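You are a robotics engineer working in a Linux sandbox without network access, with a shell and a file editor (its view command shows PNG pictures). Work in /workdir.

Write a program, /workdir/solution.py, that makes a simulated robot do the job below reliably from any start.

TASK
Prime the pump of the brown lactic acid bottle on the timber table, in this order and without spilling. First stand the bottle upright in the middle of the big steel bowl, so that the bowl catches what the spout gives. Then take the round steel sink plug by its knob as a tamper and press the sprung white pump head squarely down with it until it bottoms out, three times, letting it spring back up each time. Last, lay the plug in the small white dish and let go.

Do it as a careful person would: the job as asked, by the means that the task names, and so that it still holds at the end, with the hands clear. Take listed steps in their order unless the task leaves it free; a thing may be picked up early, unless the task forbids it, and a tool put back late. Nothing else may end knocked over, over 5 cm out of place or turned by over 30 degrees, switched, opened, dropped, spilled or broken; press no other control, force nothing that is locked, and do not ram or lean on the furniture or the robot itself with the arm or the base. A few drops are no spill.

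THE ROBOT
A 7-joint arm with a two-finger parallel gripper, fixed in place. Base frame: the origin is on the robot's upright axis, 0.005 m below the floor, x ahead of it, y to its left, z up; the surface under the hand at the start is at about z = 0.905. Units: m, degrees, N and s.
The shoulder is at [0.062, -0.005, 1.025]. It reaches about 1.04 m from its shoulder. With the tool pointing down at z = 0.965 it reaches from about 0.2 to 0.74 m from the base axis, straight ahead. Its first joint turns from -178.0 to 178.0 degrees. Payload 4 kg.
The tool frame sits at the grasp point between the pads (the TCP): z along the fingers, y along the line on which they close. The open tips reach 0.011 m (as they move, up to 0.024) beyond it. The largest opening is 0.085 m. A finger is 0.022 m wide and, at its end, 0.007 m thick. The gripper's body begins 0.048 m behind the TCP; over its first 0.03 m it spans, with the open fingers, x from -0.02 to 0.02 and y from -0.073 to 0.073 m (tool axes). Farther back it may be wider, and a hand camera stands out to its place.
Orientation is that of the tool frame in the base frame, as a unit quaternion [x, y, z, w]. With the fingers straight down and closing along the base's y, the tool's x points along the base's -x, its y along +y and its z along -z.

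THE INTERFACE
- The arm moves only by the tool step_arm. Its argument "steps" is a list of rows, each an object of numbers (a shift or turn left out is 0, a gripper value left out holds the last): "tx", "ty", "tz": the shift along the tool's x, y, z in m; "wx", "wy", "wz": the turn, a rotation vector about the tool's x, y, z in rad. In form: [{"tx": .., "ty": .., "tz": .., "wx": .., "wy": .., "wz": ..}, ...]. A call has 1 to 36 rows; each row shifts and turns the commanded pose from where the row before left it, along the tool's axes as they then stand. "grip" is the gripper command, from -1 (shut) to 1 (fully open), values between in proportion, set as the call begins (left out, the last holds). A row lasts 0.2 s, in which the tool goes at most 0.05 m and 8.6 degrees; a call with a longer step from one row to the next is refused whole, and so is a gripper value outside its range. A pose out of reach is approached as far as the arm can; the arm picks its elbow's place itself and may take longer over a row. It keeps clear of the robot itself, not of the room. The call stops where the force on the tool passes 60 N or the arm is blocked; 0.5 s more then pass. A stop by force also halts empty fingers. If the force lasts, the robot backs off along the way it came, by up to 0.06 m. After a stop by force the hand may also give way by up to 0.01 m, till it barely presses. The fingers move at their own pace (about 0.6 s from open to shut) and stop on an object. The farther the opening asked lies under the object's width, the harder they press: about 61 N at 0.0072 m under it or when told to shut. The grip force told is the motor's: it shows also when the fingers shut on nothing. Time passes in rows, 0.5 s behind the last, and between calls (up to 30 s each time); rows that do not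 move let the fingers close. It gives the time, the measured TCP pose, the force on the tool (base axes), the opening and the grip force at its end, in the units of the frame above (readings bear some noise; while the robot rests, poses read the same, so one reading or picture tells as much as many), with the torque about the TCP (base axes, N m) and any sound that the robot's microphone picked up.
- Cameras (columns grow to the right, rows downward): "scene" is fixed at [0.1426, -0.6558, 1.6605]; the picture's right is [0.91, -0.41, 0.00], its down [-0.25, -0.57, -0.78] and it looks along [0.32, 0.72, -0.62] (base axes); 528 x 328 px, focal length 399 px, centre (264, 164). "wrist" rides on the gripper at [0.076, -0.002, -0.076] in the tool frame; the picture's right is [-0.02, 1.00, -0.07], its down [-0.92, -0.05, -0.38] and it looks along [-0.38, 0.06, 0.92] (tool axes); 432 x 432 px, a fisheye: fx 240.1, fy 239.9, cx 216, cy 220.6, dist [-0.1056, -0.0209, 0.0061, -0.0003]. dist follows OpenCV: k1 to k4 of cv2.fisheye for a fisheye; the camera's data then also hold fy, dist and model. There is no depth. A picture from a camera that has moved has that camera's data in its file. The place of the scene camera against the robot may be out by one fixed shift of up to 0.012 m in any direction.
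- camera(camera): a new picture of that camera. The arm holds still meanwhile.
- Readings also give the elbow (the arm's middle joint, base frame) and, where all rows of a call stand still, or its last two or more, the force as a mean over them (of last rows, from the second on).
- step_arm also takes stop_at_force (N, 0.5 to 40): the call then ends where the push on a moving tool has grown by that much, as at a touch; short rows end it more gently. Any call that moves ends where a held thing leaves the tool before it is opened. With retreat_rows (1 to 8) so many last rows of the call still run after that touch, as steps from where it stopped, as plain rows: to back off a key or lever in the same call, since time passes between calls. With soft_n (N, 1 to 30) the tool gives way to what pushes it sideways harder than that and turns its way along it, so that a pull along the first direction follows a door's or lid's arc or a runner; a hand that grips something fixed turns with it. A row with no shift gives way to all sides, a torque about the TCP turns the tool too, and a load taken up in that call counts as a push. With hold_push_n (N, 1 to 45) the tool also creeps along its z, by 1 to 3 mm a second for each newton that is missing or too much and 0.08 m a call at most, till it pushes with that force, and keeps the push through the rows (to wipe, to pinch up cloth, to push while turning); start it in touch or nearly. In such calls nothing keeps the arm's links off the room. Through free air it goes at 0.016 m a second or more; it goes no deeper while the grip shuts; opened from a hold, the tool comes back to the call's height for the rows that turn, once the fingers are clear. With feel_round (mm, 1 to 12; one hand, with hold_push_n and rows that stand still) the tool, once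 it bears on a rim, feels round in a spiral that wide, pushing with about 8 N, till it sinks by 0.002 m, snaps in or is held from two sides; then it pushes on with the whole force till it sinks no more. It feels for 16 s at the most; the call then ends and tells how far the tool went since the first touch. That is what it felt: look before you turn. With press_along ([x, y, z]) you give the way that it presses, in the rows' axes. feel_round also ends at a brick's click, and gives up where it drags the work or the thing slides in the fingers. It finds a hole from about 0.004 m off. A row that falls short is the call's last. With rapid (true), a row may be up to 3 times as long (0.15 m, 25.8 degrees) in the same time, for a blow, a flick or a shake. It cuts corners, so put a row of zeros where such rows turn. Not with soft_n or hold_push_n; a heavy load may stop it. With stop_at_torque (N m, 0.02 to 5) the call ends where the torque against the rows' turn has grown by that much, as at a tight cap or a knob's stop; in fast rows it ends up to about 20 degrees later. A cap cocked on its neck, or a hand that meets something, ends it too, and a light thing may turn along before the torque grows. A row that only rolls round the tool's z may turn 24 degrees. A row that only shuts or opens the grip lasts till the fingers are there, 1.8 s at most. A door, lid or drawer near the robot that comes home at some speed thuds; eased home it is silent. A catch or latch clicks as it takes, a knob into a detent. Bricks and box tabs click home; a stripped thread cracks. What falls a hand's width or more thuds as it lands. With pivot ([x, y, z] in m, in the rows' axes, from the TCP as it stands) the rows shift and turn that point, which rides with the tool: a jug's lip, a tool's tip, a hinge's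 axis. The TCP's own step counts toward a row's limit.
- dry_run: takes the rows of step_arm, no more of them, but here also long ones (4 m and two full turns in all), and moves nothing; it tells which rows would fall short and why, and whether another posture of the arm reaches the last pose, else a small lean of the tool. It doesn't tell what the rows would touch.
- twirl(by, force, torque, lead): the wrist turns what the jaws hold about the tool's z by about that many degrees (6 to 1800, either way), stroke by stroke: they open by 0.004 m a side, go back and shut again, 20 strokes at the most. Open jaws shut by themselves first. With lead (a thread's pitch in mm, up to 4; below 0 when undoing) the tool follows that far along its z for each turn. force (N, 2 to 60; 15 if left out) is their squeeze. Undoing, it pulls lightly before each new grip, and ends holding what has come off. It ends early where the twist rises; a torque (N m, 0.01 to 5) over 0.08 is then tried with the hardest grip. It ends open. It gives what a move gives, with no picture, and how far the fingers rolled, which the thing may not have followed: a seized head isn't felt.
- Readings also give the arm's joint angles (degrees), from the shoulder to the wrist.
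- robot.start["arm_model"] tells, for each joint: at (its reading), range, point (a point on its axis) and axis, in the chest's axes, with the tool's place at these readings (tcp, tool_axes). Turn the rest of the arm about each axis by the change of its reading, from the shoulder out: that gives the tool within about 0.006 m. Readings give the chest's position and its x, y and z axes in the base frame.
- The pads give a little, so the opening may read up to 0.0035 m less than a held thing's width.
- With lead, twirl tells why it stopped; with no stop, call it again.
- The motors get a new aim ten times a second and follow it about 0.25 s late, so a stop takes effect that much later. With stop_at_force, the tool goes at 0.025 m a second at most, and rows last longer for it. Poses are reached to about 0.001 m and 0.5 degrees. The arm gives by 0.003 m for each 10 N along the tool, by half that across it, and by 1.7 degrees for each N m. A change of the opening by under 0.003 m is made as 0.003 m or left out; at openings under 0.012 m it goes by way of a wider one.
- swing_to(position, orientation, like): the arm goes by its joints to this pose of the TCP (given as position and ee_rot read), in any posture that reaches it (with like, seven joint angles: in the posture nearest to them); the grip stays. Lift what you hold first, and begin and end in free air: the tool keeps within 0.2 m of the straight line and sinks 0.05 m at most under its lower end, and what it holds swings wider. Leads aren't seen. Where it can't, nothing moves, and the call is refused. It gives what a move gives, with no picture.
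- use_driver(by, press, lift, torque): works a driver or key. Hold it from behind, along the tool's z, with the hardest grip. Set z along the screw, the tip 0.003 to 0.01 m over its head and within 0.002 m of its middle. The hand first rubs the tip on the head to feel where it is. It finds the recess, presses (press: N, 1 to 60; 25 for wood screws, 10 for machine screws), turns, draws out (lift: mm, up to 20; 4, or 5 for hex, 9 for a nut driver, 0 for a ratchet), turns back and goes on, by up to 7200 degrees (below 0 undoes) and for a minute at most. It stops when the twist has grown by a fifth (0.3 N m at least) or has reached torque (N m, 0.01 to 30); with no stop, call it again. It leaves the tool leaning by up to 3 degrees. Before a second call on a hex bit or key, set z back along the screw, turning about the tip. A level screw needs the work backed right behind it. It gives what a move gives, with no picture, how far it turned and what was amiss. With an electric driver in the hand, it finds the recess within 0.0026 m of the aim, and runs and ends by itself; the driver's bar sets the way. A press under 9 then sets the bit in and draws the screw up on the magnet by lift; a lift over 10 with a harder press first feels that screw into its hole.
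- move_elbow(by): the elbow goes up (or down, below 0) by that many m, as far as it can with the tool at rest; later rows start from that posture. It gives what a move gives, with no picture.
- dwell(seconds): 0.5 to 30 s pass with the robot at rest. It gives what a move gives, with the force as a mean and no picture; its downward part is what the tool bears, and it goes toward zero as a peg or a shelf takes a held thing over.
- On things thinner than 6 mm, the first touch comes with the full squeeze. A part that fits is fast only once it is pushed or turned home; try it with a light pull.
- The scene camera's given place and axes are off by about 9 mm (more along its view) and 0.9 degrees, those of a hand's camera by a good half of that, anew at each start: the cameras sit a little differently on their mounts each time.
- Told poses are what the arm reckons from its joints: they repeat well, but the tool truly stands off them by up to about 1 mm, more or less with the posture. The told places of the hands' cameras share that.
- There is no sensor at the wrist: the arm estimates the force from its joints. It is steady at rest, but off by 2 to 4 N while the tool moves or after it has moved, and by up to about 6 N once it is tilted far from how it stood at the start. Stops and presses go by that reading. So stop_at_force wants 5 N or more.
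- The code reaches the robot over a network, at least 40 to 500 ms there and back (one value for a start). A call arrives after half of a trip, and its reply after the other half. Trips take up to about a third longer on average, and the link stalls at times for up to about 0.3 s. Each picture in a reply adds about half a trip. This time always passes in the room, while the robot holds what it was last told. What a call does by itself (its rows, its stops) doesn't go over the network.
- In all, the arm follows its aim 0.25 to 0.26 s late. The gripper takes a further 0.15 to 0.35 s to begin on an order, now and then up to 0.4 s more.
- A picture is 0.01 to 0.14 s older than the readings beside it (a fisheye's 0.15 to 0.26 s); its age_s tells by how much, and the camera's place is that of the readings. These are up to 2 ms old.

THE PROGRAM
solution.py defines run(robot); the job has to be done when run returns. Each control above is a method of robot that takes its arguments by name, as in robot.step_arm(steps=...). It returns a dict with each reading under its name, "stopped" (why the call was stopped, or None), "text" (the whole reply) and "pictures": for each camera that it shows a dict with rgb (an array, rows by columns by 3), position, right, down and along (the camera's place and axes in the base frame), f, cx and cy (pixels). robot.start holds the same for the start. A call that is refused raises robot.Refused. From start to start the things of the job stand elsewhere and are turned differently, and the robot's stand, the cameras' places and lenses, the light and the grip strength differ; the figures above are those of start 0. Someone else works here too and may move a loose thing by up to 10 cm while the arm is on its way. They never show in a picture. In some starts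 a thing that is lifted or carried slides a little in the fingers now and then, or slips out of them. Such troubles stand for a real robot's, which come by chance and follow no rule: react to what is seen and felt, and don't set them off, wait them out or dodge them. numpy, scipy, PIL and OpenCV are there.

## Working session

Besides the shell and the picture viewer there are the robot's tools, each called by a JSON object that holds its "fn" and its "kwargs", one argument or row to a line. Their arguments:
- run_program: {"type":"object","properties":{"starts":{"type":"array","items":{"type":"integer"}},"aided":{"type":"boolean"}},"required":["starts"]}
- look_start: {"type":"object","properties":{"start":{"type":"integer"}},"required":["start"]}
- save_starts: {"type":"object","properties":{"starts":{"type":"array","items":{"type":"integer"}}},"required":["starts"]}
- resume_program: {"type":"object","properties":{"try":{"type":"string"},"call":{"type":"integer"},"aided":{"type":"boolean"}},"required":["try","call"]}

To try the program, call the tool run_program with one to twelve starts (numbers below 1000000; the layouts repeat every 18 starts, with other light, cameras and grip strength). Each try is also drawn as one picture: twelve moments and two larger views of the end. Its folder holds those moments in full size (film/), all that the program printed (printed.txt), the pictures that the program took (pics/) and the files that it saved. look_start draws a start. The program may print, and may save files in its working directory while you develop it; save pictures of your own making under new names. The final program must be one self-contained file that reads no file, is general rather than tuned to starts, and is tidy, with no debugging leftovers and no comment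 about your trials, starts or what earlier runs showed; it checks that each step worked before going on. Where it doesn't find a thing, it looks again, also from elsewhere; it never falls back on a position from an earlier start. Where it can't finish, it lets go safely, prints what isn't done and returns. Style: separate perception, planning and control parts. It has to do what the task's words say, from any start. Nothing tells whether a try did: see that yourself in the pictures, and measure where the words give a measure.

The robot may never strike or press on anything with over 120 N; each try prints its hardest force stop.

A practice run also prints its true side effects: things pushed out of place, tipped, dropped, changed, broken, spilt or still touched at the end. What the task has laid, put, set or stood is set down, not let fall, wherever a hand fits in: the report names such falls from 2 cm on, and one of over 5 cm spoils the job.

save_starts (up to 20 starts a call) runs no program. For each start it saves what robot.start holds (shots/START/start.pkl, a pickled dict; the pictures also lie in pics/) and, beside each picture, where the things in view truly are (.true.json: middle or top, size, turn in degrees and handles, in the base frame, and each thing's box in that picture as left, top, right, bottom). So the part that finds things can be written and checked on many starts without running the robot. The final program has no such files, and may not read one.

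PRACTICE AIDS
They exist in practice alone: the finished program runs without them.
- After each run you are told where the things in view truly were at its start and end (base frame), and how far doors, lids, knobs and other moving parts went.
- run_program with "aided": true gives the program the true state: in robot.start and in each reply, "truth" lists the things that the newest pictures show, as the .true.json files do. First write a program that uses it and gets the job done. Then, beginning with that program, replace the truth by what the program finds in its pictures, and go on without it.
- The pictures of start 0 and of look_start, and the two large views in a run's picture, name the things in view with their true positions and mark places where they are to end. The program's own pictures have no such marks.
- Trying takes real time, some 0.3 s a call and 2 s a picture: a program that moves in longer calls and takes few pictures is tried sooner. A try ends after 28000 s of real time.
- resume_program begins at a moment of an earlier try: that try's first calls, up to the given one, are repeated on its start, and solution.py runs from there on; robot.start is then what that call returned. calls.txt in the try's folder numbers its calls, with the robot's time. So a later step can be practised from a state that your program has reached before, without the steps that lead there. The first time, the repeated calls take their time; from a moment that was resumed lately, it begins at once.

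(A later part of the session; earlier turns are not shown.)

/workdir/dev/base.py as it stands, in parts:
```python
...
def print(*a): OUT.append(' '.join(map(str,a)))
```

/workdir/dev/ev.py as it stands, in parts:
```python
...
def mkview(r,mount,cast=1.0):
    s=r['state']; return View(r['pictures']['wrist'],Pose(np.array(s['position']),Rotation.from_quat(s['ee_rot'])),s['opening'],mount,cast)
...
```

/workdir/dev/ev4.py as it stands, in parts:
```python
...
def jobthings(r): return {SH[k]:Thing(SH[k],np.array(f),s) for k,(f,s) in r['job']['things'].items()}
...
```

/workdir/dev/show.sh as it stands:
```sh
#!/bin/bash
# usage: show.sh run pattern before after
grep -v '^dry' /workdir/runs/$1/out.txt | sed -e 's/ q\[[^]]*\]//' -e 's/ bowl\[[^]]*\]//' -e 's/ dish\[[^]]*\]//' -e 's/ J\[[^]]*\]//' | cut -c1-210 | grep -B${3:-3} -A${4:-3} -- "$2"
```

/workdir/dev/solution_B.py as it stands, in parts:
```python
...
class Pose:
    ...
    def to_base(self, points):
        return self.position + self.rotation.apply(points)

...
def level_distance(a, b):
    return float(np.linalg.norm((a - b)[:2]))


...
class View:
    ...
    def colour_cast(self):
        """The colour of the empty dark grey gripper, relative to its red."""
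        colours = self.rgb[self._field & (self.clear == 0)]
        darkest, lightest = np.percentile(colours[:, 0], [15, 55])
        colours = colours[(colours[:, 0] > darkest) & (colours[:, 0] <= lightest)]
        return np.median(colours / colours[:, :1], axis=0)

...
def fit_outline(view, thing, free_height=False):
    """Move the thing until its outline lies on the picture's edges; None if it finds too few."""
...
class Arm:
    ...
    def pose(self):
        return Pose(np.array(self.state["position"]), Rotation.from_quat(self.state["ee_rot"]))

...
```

```bash
cd /workdir && for r in 010_start51 009_start44 009_start48 009_start49; do echo $r; grep -E '^step_ prime_pump ' runs/$r/out.txt | head -24 | sed -e 's/ q\[[^]]*\]//' | cut -c17-160; done
```

```text
010_start51
 t145.8 [0.5929, 0.0325, 1.0942] F[0.32, -1.09, 1.24] o0.0203 g53.3 J[5, 16, 2, 82, 0, 62, 1]  
 t147.1 [0.5933, 0.0327, 1.0891] F[0.22, -0.72, 0.91] o0.0203 g53.9 J[4, 16, 2, 83, -1, 61, 2]  
 t148.3 [0.5935, 0.0324, 1.0853] F[-0.05, -0.96, 3.82] o0.0203 g53.7 J[5, 16, 2, 83, -1, 60, 1]  
 t149.6 [0.5932, 0.0324, 1.0833] F[0.28, -0.51, 8.69] o0.0203 g53.7 J[4, 16, 2, 84, -1, 60, 2]  
 t150.9 [0.5935, 0.0321, 1.0814] F[-0.97, -0.31, 12.63] o0.0203 g53.8 J[4, 16, 2, 84, -1, 59, 2]  
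 t152.2 [0.5935, 0.0323, 1.0797] F[-2.02, -0.75, 16.63] o0.0203 g54.0 J[4, 16, 2, 84, -1, 59, 2]  
 t153.4 [0.5938, 0.0321, 1.078] F[-1.44, -0.06, 20.24] o0.0203 g53.8 J[4, 16, 2, 85, -1, 59, 1]  
 t154.7 [0.5939, 0.0321, 1.0772] F[-0.63, -0.38, 22.58] o0.0203 g54.0 J[4, 16, 2, 85, -1, 58, 1]  
 t156.0 [0.5941, 0.0322, 1.0761] F[-1.26, 0.15, 24.79] o0.0203 g53.9 J[4, 17, 2, 85, -1, 58, 2]  
 t157.2 [0.594, 0.0322, 1.0753] F[0.18, 0.17, 27.77] o0.0203 g54.0 J[4, 16, 2, 85, -1, 58, 2]  
 t158.5 [0.5943, 0.0321, 1.0743] F[0.35, 0.42, 30.53] o0.0203 g53.6 J[4, 17, 2, 85, -1, 58, 1]  
 t159.8 [0.5941, 0.0323, 1.0735] F[2.5, -0.44, 32.77] o0.0203 g53.8 J[4, 17, 2, 85, -1, 58, 2]  
 t161.1 [0.5941, 0.0326, 1.0725] F[1.38, -0.71, 36.13] o0.0203 g53.8 J[5, 17, 2, 85, -1, 58, 1]  
 t162.4 [0.5941, 0.0324, 1.0723] F[1.84, -0.43, 40.01] o0.0203 g53.8 J[4, 17, 2, 85, -2, 58, 2]  
 t163.6 [0.594, 0.0324, 1.0719] F[1.98, -0.15, 41.47] o0.0203 g53.8 J[4, 17, 2, 85, -1, 58, 1]  
 t165.0 [0.594, 0.0325, 1.0719] F[2.44, -0.83, 43.75] o0.0203 g53.6 J[5, 17, 2, 85, -1, 58, 1]  
 t169.3 [0.593, 0.0319, 1.0985] F[1.51, -0.42, -1.78] o0.0203 g53.9 J[4, 16, 2, 82, -1, 62, 2]  
 t180.0 [0.5933, 0.0322, 1.0944] F[0.49, -0.49, 0.92] o0.0203 g54.3 J[4, 16, 2, 81, -1, 63, 2]  
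 t181.3 [0.5929, 0.0323, 1.0892] F[-0.08, -0.42, 0.59] o0.0203 g53.4 J[4, 16, 1, 83, -1, 61, 1]  
 t182.6 [0.5928, 0.0321, 1.0847] F[1.09, -1.25, 2.87] o0.0203 g53.1 J[4, 16, 2, 83, 0, 60, 1]  
 t183.9 [0.5932, 0.032, 1.0827] F[-0.31, -2.13, 7.74] o0.0203 g54.0 J[4, 16, 1, 84, -1, 60, 2]  
 t185.1 [0.593, 0.0323, 1.0813] F[1.17, -2.97, 11.18] o0.0203 g54.2 J[4, 16, 1, 84, -1, 59, 1]  
 t186.4 [0.593, 0.0321, 1.0795] F[0.05, -2.85, 15.68] o0.0203 g53.7 J[4, 16, 1, 84, -1, 59, 1]  
 t187.7 [0.5932, 0.0322, 1.0776] F[-0.88, -2.25, 19.98] o0.0203 g54.0 J[4, 16, 1, 85, -1, 58, 1]  
009_start44
 t132.7 [0.6366, -0.0723, 1.1003] F[0.45, 0.58, 0.59] o0.0199 g63.8 J[-18, 24, -16, 71, 8, 66, -5]  
 t133.8 [0.6367, -0.0721, 1.0949] F[1.31, -0.47, 0.15] o0.0199 g63.6 J[-18, 24, -16, 72, 8, 65, -5]  
 t135.0 [0.637, -0.0721, 1.0918] F[0.61, -0.85, 3.34] o0.0199 g64.0 J[-18, 24, -16, 73, 8, 65, -5]  
 t136.2 [0.6368, -0.072, 1.0896] F[3.34, -0.74, 8.48] o0.0199 g63.0 J[-17, 24, -16, 73, 8, 64, -5]  
 t137.3 [0.6365, -0.0722, 1.088] F[3.65, -0.9, 12.55] o0.0199 g63.5 J[-18, 24, -16, 73, 8, 64, -5]  
 t138.5 [0.6364, -0.072, 1.0862] F[0.66, -1.54, 15.59] o0.0199 g63.4 J[-18, 24, -16, 74, 8, 63, -5]  
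 t139.6 [0.6367, -0.0721, 1.0847] F[1.44, -1.27, 19.3] o0.0199 g63.5 J[-18, 24, -16, 74, 8, 63, -5]  
 t140.8 [0.6369, -0.072, 1.0835] F[0.32, -2.05, 22.53] o0.0199 g64.1 J[-17, 24, -16, 74, 8, 63, -5]  
 t142.0 [0.6371, -0.0719, 1.0827] F[-0.49, -1.57, 24.1] o0.0199 g62.9 J[-19, 24, -18, 74, 10, 63, -6]  
 t143.3 [0.6373, -0.072, 1.0812] F[-0.8, -1.9, 26.58] o0.0199 g63.6 J[-19, 24, -18, 74, 10, 62, -6]  
 t144.5 [0.6374, -0.0721, 1.0807] F[-0.75, -1.41, 28.92] o0.0199 g64.2 J[-19, 24, -19, 74, 10, 63, -6]  
 t145.6 [0.6373, -0.072, 1.0793] F[0.89, -1.0, 31.18] o0.0199 g63.8 J[-19, 24, -18, 74, 10, 62, -6]  
 t146.8 [0.6373, -0.0721, 1.0785] F[0.64, -0.88, 33.42] o0.0199 g63.6 J[-19, 24, -18, 75, 10, 62, -6]  
 t148.0 [0.6374, -0.0724, 1.0775] F[1.83, -0.2, 35.98] o0.0199 g63.9 J[-19, 24, -18, 74, 10, 63, -6]  
 t149.1 [0.6374, -0.0723, 1.0775] F[1.27, -0.13, 38.53] o0.0199 g64.2 J[-19, 24, -18, 74, 10, 63, -6]  
 t150.3 [0.6374, -0.0723, 1.0774] F[0.7, -0.17, 41.19] o0.0199 g63.6 J[-19, 24, -18, 74, 10, 63, -6]  
 t154.5 [0.6365, -0.0728, 1.1059] F[0.82, -0.94, -0.99] o0.0199 g63.7 J[-19, 24, -18, 70, 9, 67, -5]  
 t164.1 [0.6351, -0.0719, 1.0996] F[0.31, -0.32, 0.63] o0.0199 g63.5 J[-18, 24, -17, 71, 8, 66, -5]  
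 t165.2 [0.636, -0.0723, 1.0952] F[0.78, -1.11, 0.15] o0.0199 g63.7 J[-18, 24, -17, 72, 8, 65, -5]  
 t166.4 [0.6363, -0.0721, 1.0906] F[1.7, -1.85, 0.65] o0.0199 g63.6 J[-18, 24, -17, 73, 8, 65, -5]  
 t167.6 [0.6359, -0.0719, 1.0887] F[1.29, -1.31, 6.34] o0.0199 g63.5 J[-18, 24, -17, 74, 8, 64, -5]  
 t168.7 [0.6359, -0.072, 1.0872] F[1.09, -1.25, 10.03] o0.0199 g64.1 J[-18, 24, -17, 74, 9, 64, -5]  
 t169.9 [0.6362, -0.0721, 1.0856] F[1.03, -0.96, 14.02] o0.0199 g64.0 J[-18, 24, -17, 74, 8, 63, -5]  
 t171.0 [0.6361, -0.0721, 1.0839] F[-0.21, -0.88, 18.14] o0.0195 g63.6 J[-18, 24, -17, 74, 8, 63, -5]  
009_start48
 t152.3 [0.6373, 0.0148, 1.1037] F[0.16, 0.65, 0.09] o0.02 g33.7 J[19, 23, 28, 72, -14, 68, 10]  
 t153.7 [0.637, 0.0146, 1.0991] F[0.07, -0.85, -0.84] o0.02 g34.0 J[19, 23, 28, 74, -14, 66, 11]  
 t155.0 [0.637, 0.0149, 1.097] F[0.11, -0.67, 3.76] o0.02 g33.3 J[18, 22, 27, 74, -14, 65, 11]  
 t156.3 [0.6369, 0.0148, 1.0951] F[0.27, -0.28, 7.78] o0.02 g33.8 J[19, 23, 27, 74, -14, 65, 11]  
 t157.7 [0.637, 0.0148, 1.0933] F[-0.03, 0.4, 11.7] o0.02 g33.7 J[18, 23, 27, 74, -14, 66, 11]  
 t159.0 [0.6371, 0.0149, 1.0918] F[-0.34, 0.67, 15.14] o0.02 g33.9 J[18, 23, 27, 75, -14, 65, 11]  
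 t160.4 [0.6373, 0.015, 1.0898] F[-0.83, 0.25, 19.91] o0.02 g33.9 J[19, 23, 27, 75, -14, 64, 11]  
 t161.8 [0.6373, 0.0151, 1.0881] F[-1.77, -0.07, 25.58] o0.02 g33.9 J[19, 23, 27, 76, -14, 64, 11]  
 t163.1 [0.6375, 0.0148, 1.087] F[-0.59, 0.0, 27.49] o0.02 g34.0 J[18, 23, 27, 76, -14, 64, 11]  
 t164.4 [0.6375, 0.0145, 1.0863] F[-0.49, 1.14, 29.18] o0.02 g34.0 J[18, 23, 27, 76, -14, 64, 11]  
 t165.8 [0.6377, 0.0149, 1.0851] F[-1.18, 0.63, 31.81] o0.02 g33.8 J[18, 23, 27, 75, -14, 64, 11]  
 t167.2 [0.6375, 0.0148, 1.0846] F[1.49, 1.69, 34.64] o0.02 g33.7 J[18, 23, 27, 76, -14, 64, 11]  
 t168.5 [0.6374, 0.0148, 1.0846] F[0.56, 1.9, 38.99] o0.02 g34.1 J[18, 23, 27, 76, -14, 63, 11]  
 t172.2 [0.6371, 0.0155, 1.109] F[0.35, 0.03, -2.38] o0.02 g33.3 J[19, 23, 29, 71, -14, 69, 10]  
 t183.2 [0.6372, 0.0143, 1.1046] F[-0.5, -0.17, 0.74] o0.02 g33.6 J[19, 23, 29, 72, -15, 68, 12]  
 t184.6 [0.637, 0.0149, 1.0997] F[0.81, -0.59, 0.07] o0.02 g34.0 J[19, 23, 29, 73, -15, 67, 12]  
 t185.9 [0.6373, 0.0149, 1.0967] F[0.05, -0.48, 4.18] o0.02 g34.0 J[20, 23, 29, 74, -14, 66, 11]  
 t187.3 [0.6371, 0.0149, 1.0954] F[0.95, -0.86, 7.96] o0.02 g33.7 J[20, 23, 29, 74, -14, 65, 11]  
 t188.6 [0.6372, 0.0149, 1.0935] F[0.79, -0.25, 11.25] o0.02 g33.3 J[19, 23, 29, 74, -15, 65, 12]  
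 t190.0 [0.6374, 0.0149, 1.0915] F[-0.48, -0.19, 15.18] o0.02 g33.7 J[19, 23, 29, 75, -15, 65, 12]  
 t191.3 [0.6376, 0.0147, 1.09] F[0.5, -0.03, 20.54] o0.02 g34.0 J[19, 23, 28, 75, -15, 65, 12]  
 t192.7 [0.6375, 0.0146, 1.0885] F[0.21, -0.03, 23.87] o0.02 g33.8 J[19, 23, 29, 76, -15, 64, 12]  
 t194.0 [0.6381, 0.0148, 1.0872] F[-0.52, -0.14, 26.52] o0.02 g33.5 J[19, 23, 29, 75, -15, 65, 11]  
 t195.3 [0.6378, 0.0148, 1.0866] F[1.08, -0.05, 27.78] o0.02 g33.7 J[20, 23, 29, 76, -15, 64, 11]  
009_start49
 t293.7 [0.4115, -0.0347, 1.1013] F[-1.47, -0.33, -0.72] o0.0199 g84.0 J[25, -10, 26, 108, 6, 61, -6]  
 t295.2 [0.4116, -0.0346, 1.0961] F[-1.72, 0.54, -0.83] o0.0199 g83.3 J[25, -10, 26, 109, 6, 60, -5]  
 t296.7 [0.4118, -0.0342, 1.0919] F[-1.66, 1.21, 0.42] o0.0199 g83.4 J[25, -10, 25, 110, 7, 60, -7]  
 t298.2 [0.4115, -0.0344, 1.0895] F[-0.64, 1.09, 6.5] o0.0199 g83.3 J[25, -10, 26, 110, 7, 59, -6]  
 t299.7 [0.4115, -0.0348, 1.0871] F[-1.47, 2.36, 12.52] o0.0199 g83.7 J[25, -10, 26, 111, 7, 58, -6]  
 t301.2 [0.4121, -0.035, 1.0851] F[-3.46, 0.45, 16.81] o0.0199 g83.5 J[25, -10, 26, 111, 6, 58, -6]  
 t302.7 [0.4121, -0.035, 1.084] F[-1.97, 0.74, 20.09] o0.0199 g84.3 J[25, -10, 26, 111, 6, 58, -5]  
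 t304.3 [0.4122, -0.0352, 1.0826] F[-3.65, 2.02, 22.24] o0.0199 g83.6 J[25, -10, 26, 111, 6, 58, -5]  
 t305.8 [0.4124, -0.035, 1.0812] F[-4.27, -0.18, 26.28] o0.0199 g83.2 J[25, -10, 25, 112, 7, 57, -6]  
 t307.3 [0.4126, -0.0349, 1.0801] F[-2.52, 0.89, 29.08] o0.0199 g83.7 J[25, -10, 26, 112, 7, 57, -6]  
 t308.8 [0.4127, -0.0351, 1.0788] F[-3.24, -0.09, 32.57] o0.0199 g83.5 J[25, -10, 26, 112, 6, 57, -6]  
 t310.3 [0.4127, -0.035, 1.0787] F[-1.84, -0.28, 36.98] o0.0199 g83.7 J[25, -10, 26, 112, 6, 56, -6]  
 t311.8 [0.4127, -0.0349, 1.0787] F[-2.83, -0.25, 40.84] o0.0199 g83.4 J[25, -10, 26, 112, 6, 56, -6]  
 t315.7 [0.4113, -0.0346, 1.1059] F[-0.22, 0.06, -2.03] o0.0199 g83.3 J[24, -10, 25, 107, 6, 62, -6]  
 t327.9 [0.4121, -0.0344, 1.1011] F[-2.33, 0.41, -2.29] o0.0199 g83.6 J[26, -10, 26, 108, 7, 62, -6]  
 t329.4 [0.4117, -0.0349, 1.096] F[-2.13, -0.24, -1.36] o0.0199 g83.3 J[26, -11, 26, 109, 7, 60, -7]  
 t330.9 [0.4119, -0.0349, 1.0918] F[-1.84, 0.67, 0.72] o0.0199 g84.0 J[26, -10, 26, 110, 7, 59, -7]  
 t332.4 [0.4117, -0.0348, 1.0894] F[-2.12, 0.41, 7.13] o0.0199 g83.7 J[26, -10, 26, 110, 7, 59, -6]  
 t333.9 [0.4122, -0.0351, 1.0873] F[-3.11, 0.36, 11.3] o0.0199 g84.1 J[26, -10, 27, 110, 7, 59, -6]  
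 t335.4 [0.4123, -0.0349, 1.085] F[-2.6, 1.38, 17.15] o0.0199 g83.5 J[26, -10, 27, 111, 6, 58, -6]  
 t336.9 [0.4124, -0.0349, 1.0838] F[-4.05, -0.64, 19.56] o0.0199 g83.6 J[26, -10, 26, 111, 7, 58, -7]  
 t338.4 [0.4128, -0.0348, 1.0827] F[-2.81, 0.65, 22.09] o0.0199 g84.0 J[26, -10, 26, 111, 7, 57, -6]  
 t340.1 [0.413, -0.0351, 1.0814] F[-3.05, 1.59, 25.12] o0.0199 g83.2 J[26, -10, 27, 111, 6, 57, -6]  
 t341.6 [0.4131, -0.0353, 1.0802] F[-2.73, 0.81, 28.56] o0.0199 g83.7 J[26, -10, 27, 112, 6, 57, -6]  
```

```bash
cd /workdir && cat > solution.py <<'EOF'
import numpy as np
from scipy.spatial.transform import Rotation
def run(robot):
    s=robot.start
    def P(s): print(s['clock'],s['position'],s['ee_rot'],s['wrist_force'],s.get('mean force'),s['stopped'])
    P(s)
    R=Rotation.from_quat(s['ee_rot'])
    down=R.inv().apply([0,0,-1])
    row=lambda d: dict(zip(('tx','ty','tz'),(down*d).tolist()))
    s=robot.step_arm(steps=[row(.003)]*7+[row(0)]*4+[row(-.007)]*3+[row(0)]*2); P(s)
    if not s['stopped']:
        s=robot.step_arm(steps=[row(.003)]*7+[row(0)]*6); P(s)
    s=robot.step_arm(steps=[row(-.008)]*5+[row(0)]*2); P(s)
EOF
```

```text
(no output)
```

{"fn": "resume_program", "kwargs": {
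  "try": "010_start55",
  "call": 99
}}

```text
start 55: the program ran to its end; ended at 206 s after 3 calls; force stops 0; side effects: acid pump was pressed out of turn; wash sink drain1 plug is still touched; picture: runs/012_start55/film.png
truly, at the start (base frame, m): lactic acid bottle middle [0.543, -0.171, 0.955], turned -89.0 degrees; kitchen bowl top [0.734, 0.012, 0.9], turned -180.0 degrees; plug middle [0.401, 0.202, 0.909], turned -66.0 degrees; acid pump middle [0.528, -0.172, 1.041], slid to -0.0 (shut 0.0, open 0.013); weighing dish middle [0.434, 0.481, 0.908], turned 71.0 degrees; acid pump collar middle [0.543, -0.171, 0.962], turned -89.0 degrees
truly, at the end (base frame, m): lactic acid bottle middle [0.737, 0.013, 0.959], turned -78.0 degrees; plug middle [0.735, 0.013, 1.094], turned -126.0 degrees; acid pump middle [0.722, 0.01, 1.045], slid to -0.0 (shut 0.0, open 0.013); weighing dish middle [0.434, 0.481, 0.908], turned 71.0 degrees; acid pump collar middle [0.737, 0.013, 0.966], turned -78.0 degrees; mixing bowl middle [0.735, 0.012, 0.941], turned -180.0 degrees; beer goblet middle [0.823, -0.237, 0.97], turned -170.0 degrees; coaster middle [0.823, -0.237, 0.897], turned -177.0 degrees; calibration key middle [0.686, 0.335, 0.921], slid to -0.0 (shut 0.0, open 0.002); pH meter middle [0.671, 0.326, 0.908], turned -148.0 degrees; pH meter switch middle [0.707, 0.354, 0.922], slid to 0.0 (shut 0.0, open 0.008); lid middle [0.986, 0.348, 0.965], turned -39.0 degrees
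truly, parts that move: acid pump slides from 0 (shut) to 13 (open) mm: -0 at the start, -0 to 11.6 on the way, -0 at the end; calibration key slides from 0 (shut) to 2 (open) mm: -0 at the start, -0 to -0 on the way, -0 at the end; pH meter switch slides from 0 (shut) to 8 (open) mm: 0 at the start, 0 to 0 on the way, 0 at the end
195.0 [0.7316, 0.0101, 1.0759] [0.985, 0.007, 0.174, 0.001] [0.6, -0.5, 28.9] [0.64, -0.42, 28.91] None
199.1 [0.7316, 0.0101, 1.0756] [0.984, 0.007, 0.175, 0.0] [0.0, 1.6, 28.3] [0.06, 1.59, 28.45] None
203.2 [0.7323, 0.0099, 1.0822] [0.983, 0.007, 0.185, 0.0] [-1.3, -0.1, 12.7] [-0.99, 0.72, 49.16] stopped in row 13: the arm was blocked; the commanded pose is now the measured one
205.6 [0.7316, 0.01, 1.1123] [0.983, 0.007, 0.181, 0.0] [0.4, 1.7, 0.1] [0.22, 1.51, 0.12] None
```

```bash
cd /workdir && cat > solution.py <<'EOF'
def run(robot):
    robot.dwell(seconds=0.5)
EOF
```

```text
(no output)
```

{"fn": "resume_program", "kwargs": {
  "try": "010_start55",
  "call": 106
}}

```text
start 55: the program ran to its end; ended at 210 s after 1 calls; force stops 0; side effects: acid pump was pressed out of turn; wash sink drain1 plug is still touched; picture: runs/013_start55/film.png
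truly, at the start (base frame, m): lactic acid bottle middle [0.543, -0.171, 0.955], turned -89.0 degrees; kitchen bowl top [0.734, 0.012, 0.9], turned -180.0 degrees; plug middle [0.401, 0.202, 0.909], turned -66.0 degrees; acid pump middle [0.528, -0.172, 1.041], slid to -0.0 (shut 0.0, open 0.013); weighing dish middle [0.434, 0.481, 0.908], turned 71.0 degrees; acid pump collar middle [0.543, -0.171, 0.962], turned -89.0 degrees
truly, at the end (base frame, m): lactic acid bottle middle [0.736, 0.013, 0.959], turned -78.0 degrees; plug middle [0.735, 0.013, 1.098], turned -126.0 degrees; acid pump middle [0.722, 0.01, 1.045], slid to -0.0 (shut 0.0, open 0.013); weighing dish middle [0.434, 0.481, 0.908], turned 71.0 degrees; acid pump collar middle [0.736, 0.013, 0.966], turned -78.0 degrees; mixing bowl middle [0.735, 0.012, 0.941], turned -180.0 degrees; beer goblet middle [0.823, -0.237, 0.97], turned -170.0 degrees; coaster middle [0.823, -0.237, 0.897], turned -177.0 degrees; calibration key middle [0.686, 0.335, 0.921], slid to -0.0 (shut 0.0, open 0.002); pH meter middle [0.671, 0.326, 0.908], turned -148.0 degrees; pH meter switch middle [0.707, 0.354, 0.922], slid to 0.0 (shut 0.0, open 0.008); lid middle [0.986, 0.348, 0.965], turned -39.0 degrees
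truly, parts that move: acid pump slides from 0 (shut) to 13 (open) mm: -0 at the start, -0 to 13 on the way, -0 at the end; calibration key slides from 0 (shut) to 2 (open) mm: -0 at the start, -0 to -0 on the way, -0 at the end; pH meter switch slides from 0 (shut) to 8 (open) mm: 0 at the start, 0 to 0 on the way, 0 at the end
```

```bash
cd /workdir && cat dev/ev4.py | head -40; cat dev/ev6.py; cat dev/ov.py; ls dev
```

```text
from ev import *
np.set_printoptions(precision=2,suppress=True,linewidth=200)
SH={s.name:s for s in NAMES}
def jobthings(r): return {SH[k]:Thing(SH[k],np.array(f),s) for k,(f,s) in r['job']['things'].items()}
def logs(pat):
    for f in sorted(glob.glob(f'/workdir/runs/{pat}*/log.pkl')):
        yield f.split('/')[3],pickle.load(open(f,'rb'))
if __name__=='__main__':
  for name,L in logs(sys.argv[1]):
    r=[r for r in L if r['tag']=='lay_plug/look'][0]
    v=mkview(r,r['job']['mount']); th=jobthings(r)
    rim=fit_outline(v,th[DISH]); p=Thing(PLUG,rim.thing.point(.022))
    ins=v.colours(np.vstack([p.circle(k*.034,.003) for k in (.15,.3,.45,.6,.75)]))
    body=v.rgb[400:430,190:240].reshape(-1,3).mean(0)
    hand=np.median(v.rgb[330:,:][(v.clear[330:]==0)&(v.rgb[330:].sum(2)>.15)&(v.rgb[330:,:,0]<.35)],axis=0)
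    tab=np.median(v.rgb[v.clear>0],axis=0)
    r2=[r for r in L if r['tag']=='stand_bottle/pick/locate/look'][0]; v2=mkview(r2,r2['job']['mount']); b=jobthings(r2)[BOTTLE]
    w=v2.colours(b.circle(.006,.156)).mean(0)
    f=lambda c: np.array([c[1]/c[0],c[2]/c[0]])
    print(name,plug_shows_in(v,th[DISH]),'%.2f'%rim.support,'plug b/r',np.percentile(ins[:,2]/ins[:,0],[20,40,60]),'body',f(body),'%.2f'%body[0],'hand',f(hand),'tab',f(tab),'white',f(w),'%.2f'%w[0])
from ev4 import *
from multiprocessing import Pool
import os
AUG=os.environ.get('AUG','')
def aug(L,seed):
    rng=np.random.default_rng(seed)
    for r in L:
        a=r['pictures']['wrist']['rgb'].astype(np.float32)
        if 'b' in AUG: a=cv2.GaussianBlur(a,(0,0),1.0)
        if 'h' in AUG: a=a*1.25
        if 'd' in AUG: a=a*.6
        if 'w' in AUG: a=a*[1,.88,.75]
        if 'c' in AUG: a=a*[.85,1,1.15]
        if 'n' in AUG: a=a+rng.normal(0,4,a.shape)
        r['pictures']['wrist']['rgb']=np.clip(a,0,255).astype(np.uint8)
def stats(view,thing):
    radius, height = thing.shape.rings[0]
    parts = (0.7, 0.8, 0.9) if thing.shape is BOWL else (0.15, 0.3, 0.45, 0.6, 0.75)
    i = view.colours(np.vstack([thing.circle(part * radius, height) for part in parts]))
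    if len(i)<10: return [np.nan]*4
    d,b=np.percentile(i[:,1],[5,90])
    return [np.percentile(i[:,2]/np.maximum(i[:,0],1e-3),40),np.percentile(i[:,0]/np.maximum(i[:,1],1e-3),40),d,d/b]
def one(f):
    name=f.split('/')[3]; L=pickle.load(open(f,'rb')); aug(L,1)
    cast=mkview(L[0],np.zeros(6)).colour_cast() if not os.environ.get('RAW') else 1.0
    V=[mkview(r,np.zeros(6),cast) for r in L if r['tag']=='measure_scene/survey/look']
    V=V[1:5] if len(V) in (5,11,17) else V[:4]
    G=[agreeing_sightings(V,Thing(s,SEARCH_MIDDLE+.9*UP),SEARCH_SPREAD) for s in NAMES]
    T=next(jobthings(r) for r in L if r['job']['things'])
    ST={s.name:[] for s in NAMES}
    for g in G:
        for x in g:
            y=fit_outline(x.view,x.thing,True); y and ST[x.thing.shape.name].append(stats(x.view,y.thing))
    out=name+' '+''.join(str(len(g))+('!' if g and level_distance(g[0].thing.foot,T[g[0].thing.shape].foot)>.03 else '') for g in G)
    sup={}
    for r,n in zip(L,L[1:]+L[-1:]):
        if not r['job']['things']: continue
        v=mkview(r,r['job']['mount'],cast); th=jobthings(n); tag=r['tag']; ld=r['job']['load']
        if ld:
            ld2=n['job']['load'] or ld
            v.hide(th[SH[ld[0]]].at(v.pose.to_base(ld2[1])))
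        a=BOTTLE if tag.startswith('stand') else PLUG; b=BOWL if a is BOTTLE else DISH
        def note(k,s): sup.setdefault(k,[]).append(s.support if s else 0)
        if 'inspect' in tag:
            s=confirm(v,th[BOTTLE]); note('iB',s)
            if s:
                ST['bottle'].append(stats(v,s.thing))
                if ld:
                    u,d=(fit_outline(v,replace(s.thing,shape=q)) for q in (BOTTLE,BOTTLE_PRESSED)); sup.setdefault('hd',[]).append(u.support-(d.support if d else 0))
                q=fit_outline(v,replace(s.thing,shape=BOTTLE_BODY)); note('body',q); sup.setdefault('off',[]).append(-level_distance(q.thing.foot,s.thing.foot)*1e3 if q else 0)
                if leans(v,s.thing): out+=' LEANS'
            v.hide(th[BOTTLE]); s=confirm(v,th[BOWL]); note('iW',s)
            if s: ST['bowl'].append(stats(v,s.thing))
        elif 'locate' in tag:
            x=a if 'pick' in tag else b; s=confirm(v,th[x]); note('l'+x.name[:3],s)
            if s: ST[x.name].append(stats(v,s.thing))
        elif 'recheck' in tag:
            x=a if 'pick' in tag else b
            if 'locate' not in n['tag'] or 'set_down' in tag: note('r'+x.name[:3],fit_outline(v,jobthings(r)[x]))
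        elif tag=='lay_plug/look' and not plug_shows_in(v,th[DISH]): out+=' NOPLUG'
    return out+' '+' '.join(f'{k}{min(x):.2f}' for k,x in sup.items()),ST
if __name__=='__main__':
    ALL={}
    for o,ST in Pool(4).imap(one,sorted(glob.glob(f'/workdir/runs/{sys.argv[1]}*/log.pkl'))):
        print(o)
        for k,v in ST.items(): ALL.setdefault(k,[]).extend(v)
    for k,v in ALL.items(): print(k,np.nanmin(v,0),np.nanpercentile(v,5,axis=0),np.nanpercentile(v,95,axis=0),np.nanmax(v,0))
from ev import *
def overlay(v,thing,seen=None,size=380):
    px,_=outline(v,thing); c=(px.min(0)+px.max(0))/2; h=(px.max(0)-px.min(0)).max()*.5+22; k=size/2/h
    M=np.array([[k,0,size/2-k*c[0]],[0,k,size/2-k*c[1]]]); a=cv2.warpAffine(np.clip(v.rgb[...,::-1]*200,0,255).astype(np.uint8),M,(size,size),flags=cv2.INTER_CUBIC)
    cl=cv2.warpAffine(v.clear,M,(size,size)); a[cv2.Canny(cl*255,1,2)>0]=(255,0,0)
    for p in px: cv2.circle(a,tuple(np.round(M@[*p,1]).astype(int)),1,(0,0,255),-1)
    if seen is not None:
        for p in v.project(v.origin+seen.rays@v.axes): cv2.circle(a,tuple(np.round(M@[*p,1]).astype(int)),1,(0,255,0),-1)
    return a
if __name__=='__main__':
    O=[]
    for run,items in (('005_start3',((11,BOTTLE),(12,BOTTLE),(14,BOTTLE),(22,BOTTLE),(34,BOTTLE),(-1,DISH))),('006_start26',((11,BOTTLE),(12,BOTTLE),(20,BOTTLE),(29,BOTTLE),(-2,DISH),(-1,DISH)))):
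        L=pickle.load(open(f'/workdir/runs/{run}/log.pkl','rb')); m,tab,th,G=calib(L,False); TT=truths(L); th={t.shape:t for t in th}
        for i,s in items:
            v=mkview(L[i],m); t=th[s].at(TT[i][s]); O.append(overlay(v,t,fit_outline(v,t,True)))
    cv2.imwrite('z.png',np.vstack([np.hstack(O[r:r+4]) for r in range(0,12,4)]))
aided2.py
base.py
build.sh
cam.py
cand.npy
ev.py
ev2.out
ev2.py
ev3.py
ev4.py
ev5.py
ev6.py
ev7.py
ev8.py
ev9.py
inhand.py
ov.py
p1_perception.py
p2_rest.py
p3_debug.py
sc0.png
sc1.png
sheet.py
show.sh
slides.py
sol.py
sol_old.py
solution_B.py
wr0.png
wr1.png
z.png
z2.png
```

```bash
cd /workdir/dev && cat > ev10.py <<'EOF'
from ev4 import *
from multiprocessing import Pool
def one(f):
    name=f.split('/')[3]; L=pickle.load(open(f,'rb')); out=name[4:]+' '; base=None
    cast=mkview(L[0],np.zeros(6)).colour_cast()
    for r in L:
        ld=r['job']['load']
        if not ld or ld[0]!='plug': base=None; continue
        if base is None: base=ld[1]
        v=mkview(r,r['job']['mount'],cast); th=jobthings(r)[PLUG].at(v.pose.to_base(base))
        fits=[fit_outline(v,th.at(th.foot-s*UP),True) for s in (0,.005,.01,.015)]
        fits=[s for s in fits if s and level_distance(s.thing.foot,th.foot)<.009 and -.008<th.foot[2]-s.thing.foot[2]<.023]
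        if fits:
            s=max(fits,key=lambda s:s.support)
            out+='%s%.1f(%.2f) '%('|' if 'set_down_in/locate' in r['tag'] else '',(th.foot[2]-s.thing.foot[2])*1e3,s.support)
        else: out+='- '
    return out
for o in Pool(4).imap(one,sorted(glob.glob(f'/workdir/runs/{sys.argv[1]}*/log.pkl'))): print(o[:200])
EOF
python3 ev10.py 009_; python3 ev10.py 010_
```

```text
start38 -0.6(1.00) -1.0(0.46) -1.3(0.59) -0.4(0.48) -0.9(0.64) |-0.5(0.74) - -4.9(0.90) 
start39 -1.4(1.00) 6.8(0.38) 1.3(0.43) -3.4(0.44) -2.6(0.44) |-2.2(0.69) 2.7(0.65) - 
start40 -1.2(1.00) -1.3(0.59) -1.6(0.62) -1.8(0.60) -1.8(0.61) |-1.1(0.62) -1.3(0.67) -4.5(0.87) 
start42 -0.4(1.00) -2.1(0.58) -1.8(0.63) 0.1(0.64) -2.5(0.66) |-0.5(0.76) -0.5(0.82) 0.1(0.67) 
start43 -1.4(1.00) -1.5(0.58) -1.7(0.57) -2.1(0.54) -1.9(0.58) |-1.8(0.94) -1.7(0.63) -7.3(0.91) 
start44 -0.8(1.00) -0.5(0.42) -2.1(0.49) -2.5(0.46) -2.6(0.49) |4.2(1.00) 5.4(0.53) -1.7(0.89) 
start45 -0.1(1.00) 1.8(0.44) 2.2(0.43) 4.3(0.36) 4.7(0.36) |7.4(0.73) -3.1(0.45) -1.0(0.87) 
start46 -0.7(1.00) 0.3(0.53) 0.9(0.56) -0.6(0.42) -0.5(0.51) |-1.0(0.86) -1.0(0.84) -6.3(0.90) 
start47 -2.8(0.82) -1.9(0.41) -2.2(0.47) -0.7(0.38) -1.3(0.39) |-0.2(0.88) 22.5(0.77) 9.8(0.42) 
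start48 -1.9(1.00) -2.0(0.78) -2.5(0.78) -2.4(0.76) -2.2(0.82) |-1.9(0.80) -2.3(0.80) -2.1(0.72) 
start49 0.9(1.00) 1.6(0.57) 1.4(0.57) 8.9(0.51) 8.2(0.53) |7.1(0.73) 7.4(0.86) 2.0(0.88) 
start50 -1.2(1.00) -1.4(0.64) -1.7(0.67) -2.2(0.71) -1.9(0.71) -1.6(1.00) |21.8(0.45) 20.4(0.52) 22.9(0.37) 
start51 -0.6(1.00) -0.1(0.33) -0.9(0.37) -1.0(0.37) -1.1(0.34) -0.9(0.36) -0.6(0.36) -0.7(0.36) |-0.3(1.00) - -7.3(0.89) 
start52 -1.6(1.00) -2.1(0.60) -1.9(0.58) -1.8(0.59) -1.8(0.60) -1.8(0.62) -1.7(0.58) -1.7(0.60) |-1.8(0.87) 21.8(0.75) -7.9(0.91) 
start53 -0.5(1.00) - - - - - - - |-0.8(0.95) -0.4(0.56) -5.1(0.89) 
start54 -1.7(0.90) -2.0(0.63) -2.2(0.64) -1.8(0.60) -1.7(0.59) -1.9(0.62) -2.2(0.56) -1.9(0.69) |-1.9(1.00) 20.0(0.76) -2.5(0.54) 
start55 -1.5(1.00) -1.6(0.42) -2.8(0.43) -2.9(0.44) -3.0(0.44) -2.4(0.43) -3.0(0.42) -3.0(0.42) -2.6(0.44) -2.7(0.44) -2.8(0.47) -2.4(0.43) -2.8(0.45) -3.1(0.47) -2.9(0.44) -2.6(0.43) -3.0(0.67) 
start56 -1.7(1.00) -1.4(0.40) -1.6(0.43) -1.7(0.41) -1.8(0.45) -1.8(0.42) -2.0(0.47) -1.9(0.47) |-2.0(0.79) -1.3(0.48) -6.8(0.83) 
start57 -1.2(1.00) 0.6(0.47) 0.1(0.41) -0.1(0.39) -1.9(0.40) -0.5(0.45) 2.0(0.41) 2.3(0.45) |3.3(0.87) 11.7(0.74) -2.1(1.00) 
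start58 0.0(1.00) -0.3(0.44) -0.4(0.40) -0.2(0.41) -0.5(0.39) -0.4(0.42) -0.5(0.41) -0.5(0.39) |-0.3(1.00) -1.1(0.51) -3.6(0.88) 
start59 -0.9(1.00) -0.5(0.32) -0.7(0.36) -0.6(0.36) -0.6(0.31) -0.3(0.31) -0.8(0.35) -0.9(0.35) |1.5(1.00) 2.1(0.61) -5.0(0.91) 
start60 -0.4(1.00) -0.1(0.67) -0.2(0.61) -0.9(0.68) -0.0(0.59) 1.1(0.62) 0.4(0.69) 0.3(0.69) |-1.1(1.00) - - 
start61 -1.6(1.00) -1.4(0.40) -1.8(0.43) -1.8(0.43) -1.6(0.43) -1.6(0.43) -1.8(0.46) -1.7(0.47) |-1.3(0.78) -1.5(0.46) -6.9(0.92) 
start62 -1.6(1.00) -0.6(0.43) -0.7(0.48) -0.5(0.52) -0.9(0.47) -0.8(0.47) 3.7(0.43) 3.8(0.43) |17.8(0.82) 21.1(0.55) - 
```

```bash
cd /workdir && grep -H -v '^Done' runs/00[5-9]*/printed.txt runs/010*/printed.txt | grep -v 'bottom out' | cut -c1-150 | head -70; sh dev/show.sh 009_start50 thud 8 6
```

```text
runs/005_start0/printed.txt:Traceback (most recent call last):
runs/005_start0/printed.txt:  File "<frozen runpy>", line 203, in _run_module_as_main
runs/005_start0/printed.txt:  File "<frozen runpy>", line 88, in _run_code
runs/005_start0/printed.txt:    got = runpy.run_path("solution.py")["run"](Robot())
runs/005_start0/printed.txt:  File "solution.py", line 40, in run
runs/005_start0/printed.txt:    try: job(robot,a)
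runs/005_start0/printed.txt:         ~~~^^^^^^^^^
runs/005_start0/printed.txt:  File "solution.py", line 115, in job
runs/005_start0/printed.txt:    a.go(g-Z*.02,R,step=.002,still=0,stop_at_force=5)
runs/005_start0/printed.txt:    ~~~~^^^^^^^^^^^^^^^^^^^^^^^^^^^^^^^^^^^^^^^^^^^^^
runs/005_start0/printed.txt:  File "solution.py", line 25, in go
runs/005_start0/printed.txt:    s.last=s.r.step_arm(steps=rows+[{'tx':0.}]*still,**kw)
runs/005_start0/printed.txt:           ~~~~~~~~~~~~^^^^^^^^^^^^^^^^^^^^^^^^^^^^^^^^^^^
runs/005_start0/printed.txt:    return self._answer()
runs/005_start0/printed.txt:           ~~~~~~~~~~~~^^
runs/005_start0/printed.txt:    raise Refused(got["refused"])
runs/005_start0/printed.txt:Refused: the rows must be a list of 1 to 36 entries
runs/008_start37/printed.txt:Trying again: the plug does not show where it was.
runs/009_start39/printed.txt:Trying again: the bottle is not held as it should be.
runs/009_start40/printed.txt:Trying again: the plug does not show where it was.
runs/009_start42/printed.txt:Trying again: the bottle is not held as it should be.
runs/009_start42/printed.txt:Trying again: the bottle is not held as it should be.
runs/009_start42/printed.txt:Trying again: the plug does not show in the dish.
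runs/009_start42/printed.txt:Stopped: the plug could not be found again. Not done: laying the plug in the dish.
runs/009_start43/printed.txt:Trying again: the plug does not show where it was.
runs/009_start49/printed.txt:Trying again: the bottle is not held as it should be.
runs/009_start49/printed.txt:Trying again: the plug does not show where it was.
runs/009_start50/printed.txt:Trying again: the plug does not show where it was.
runs/009_start50/printed.txt:Trying again: the plug is not held as it should be.
runs/010_start60/printed.txt:Trying again: the views of the table do not agree.
step_ prime_pump t265.1 [0.6764, -0.0478, 1.0755] F[0.06, 1.96, 29.32] o0.0204 g28.8  
step_ prime_pump t266.5 [0.6763, -0.0479, 1.0746] F[1.02, 1.0, 30.86] o0.0204 g29.0  
step_ prime_pump t267.8 [0.6763, -0.0479, 1.0744] F[0.46, 1.03, 34.24] o0.0204 g29.1  
step_ prime_pump t269.2 [0.6763, -0.0479, 1.0744] F[1.69, 0.49, 37.64] o0.0204 g29.0  
step_ prime_pump t273.2 [0.6758, -0.0479, 1.0996] F[-0.03, 0.36, -1.11] o0.0204 g28.9  
step_ prime_pump/inspect_bottle/locate/travel/rise t275.2 [0.6757, -0.0476, 1.1211] F[-0.1, 1.04, -1.03] o0.0204 g29.2  
step_ prime_pump/inspect_bottle/locate/travel/go t278.0 [0.5891, -0.0423, 1.1214] F[0.59, 0.78, -1.01] o0.0204 g29.0  
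PIC 35 prime_pump/inspect_bottle/locate/look bottle[0.6795, -0.0483, 0.8975] plug[0.4436, 0.3453, 0.8935] load[-7.7, 0.1, 32.6] slide -1.3
step_ lay_plug/set_down_in/locate/travel/go t283.2 [0.295, 0.1683, 1.1212] F[1.1, -1.6, -1.3] o0.0 g22.7 stopped in row 18: the held thing left the tool; t heard:thud
step_ free_hand/let_go t285.4 [0.2949, 0.1684, 1.1213] F[-0.28, -1.53, -0.5] o0.0456 g0.1  
step_ free_hand/let_go t287.8 [0.2945, 0.1683, 1.1811] F[0.32, 0.16, -0.16] o0.0456 g0.1  
step_ lay_plug/pick/locate/travel/go t290.2 [0.2543, 0.1412, 1.1735] F[0.49, 0.51, -0.61] o0.0456 g0.1  
PIC 36 lay_plug/pick/locate/look bottle[0.6797, -0.0481, 0.8975] plug[0.2981, 0.1706, 0.8935]
step_ lay_plug/pick/locate/travel/go t293.1 [0.2798, 0.1168, 1.1732] F[0.28, 0.89, -0.65] o0.0456 g0.1  
PIC 37 lay_plug/pick/locate/look bottle[0.6797, -0.0481, 0.8975] plug[0.3272, 0.1399, 0.8935]
```

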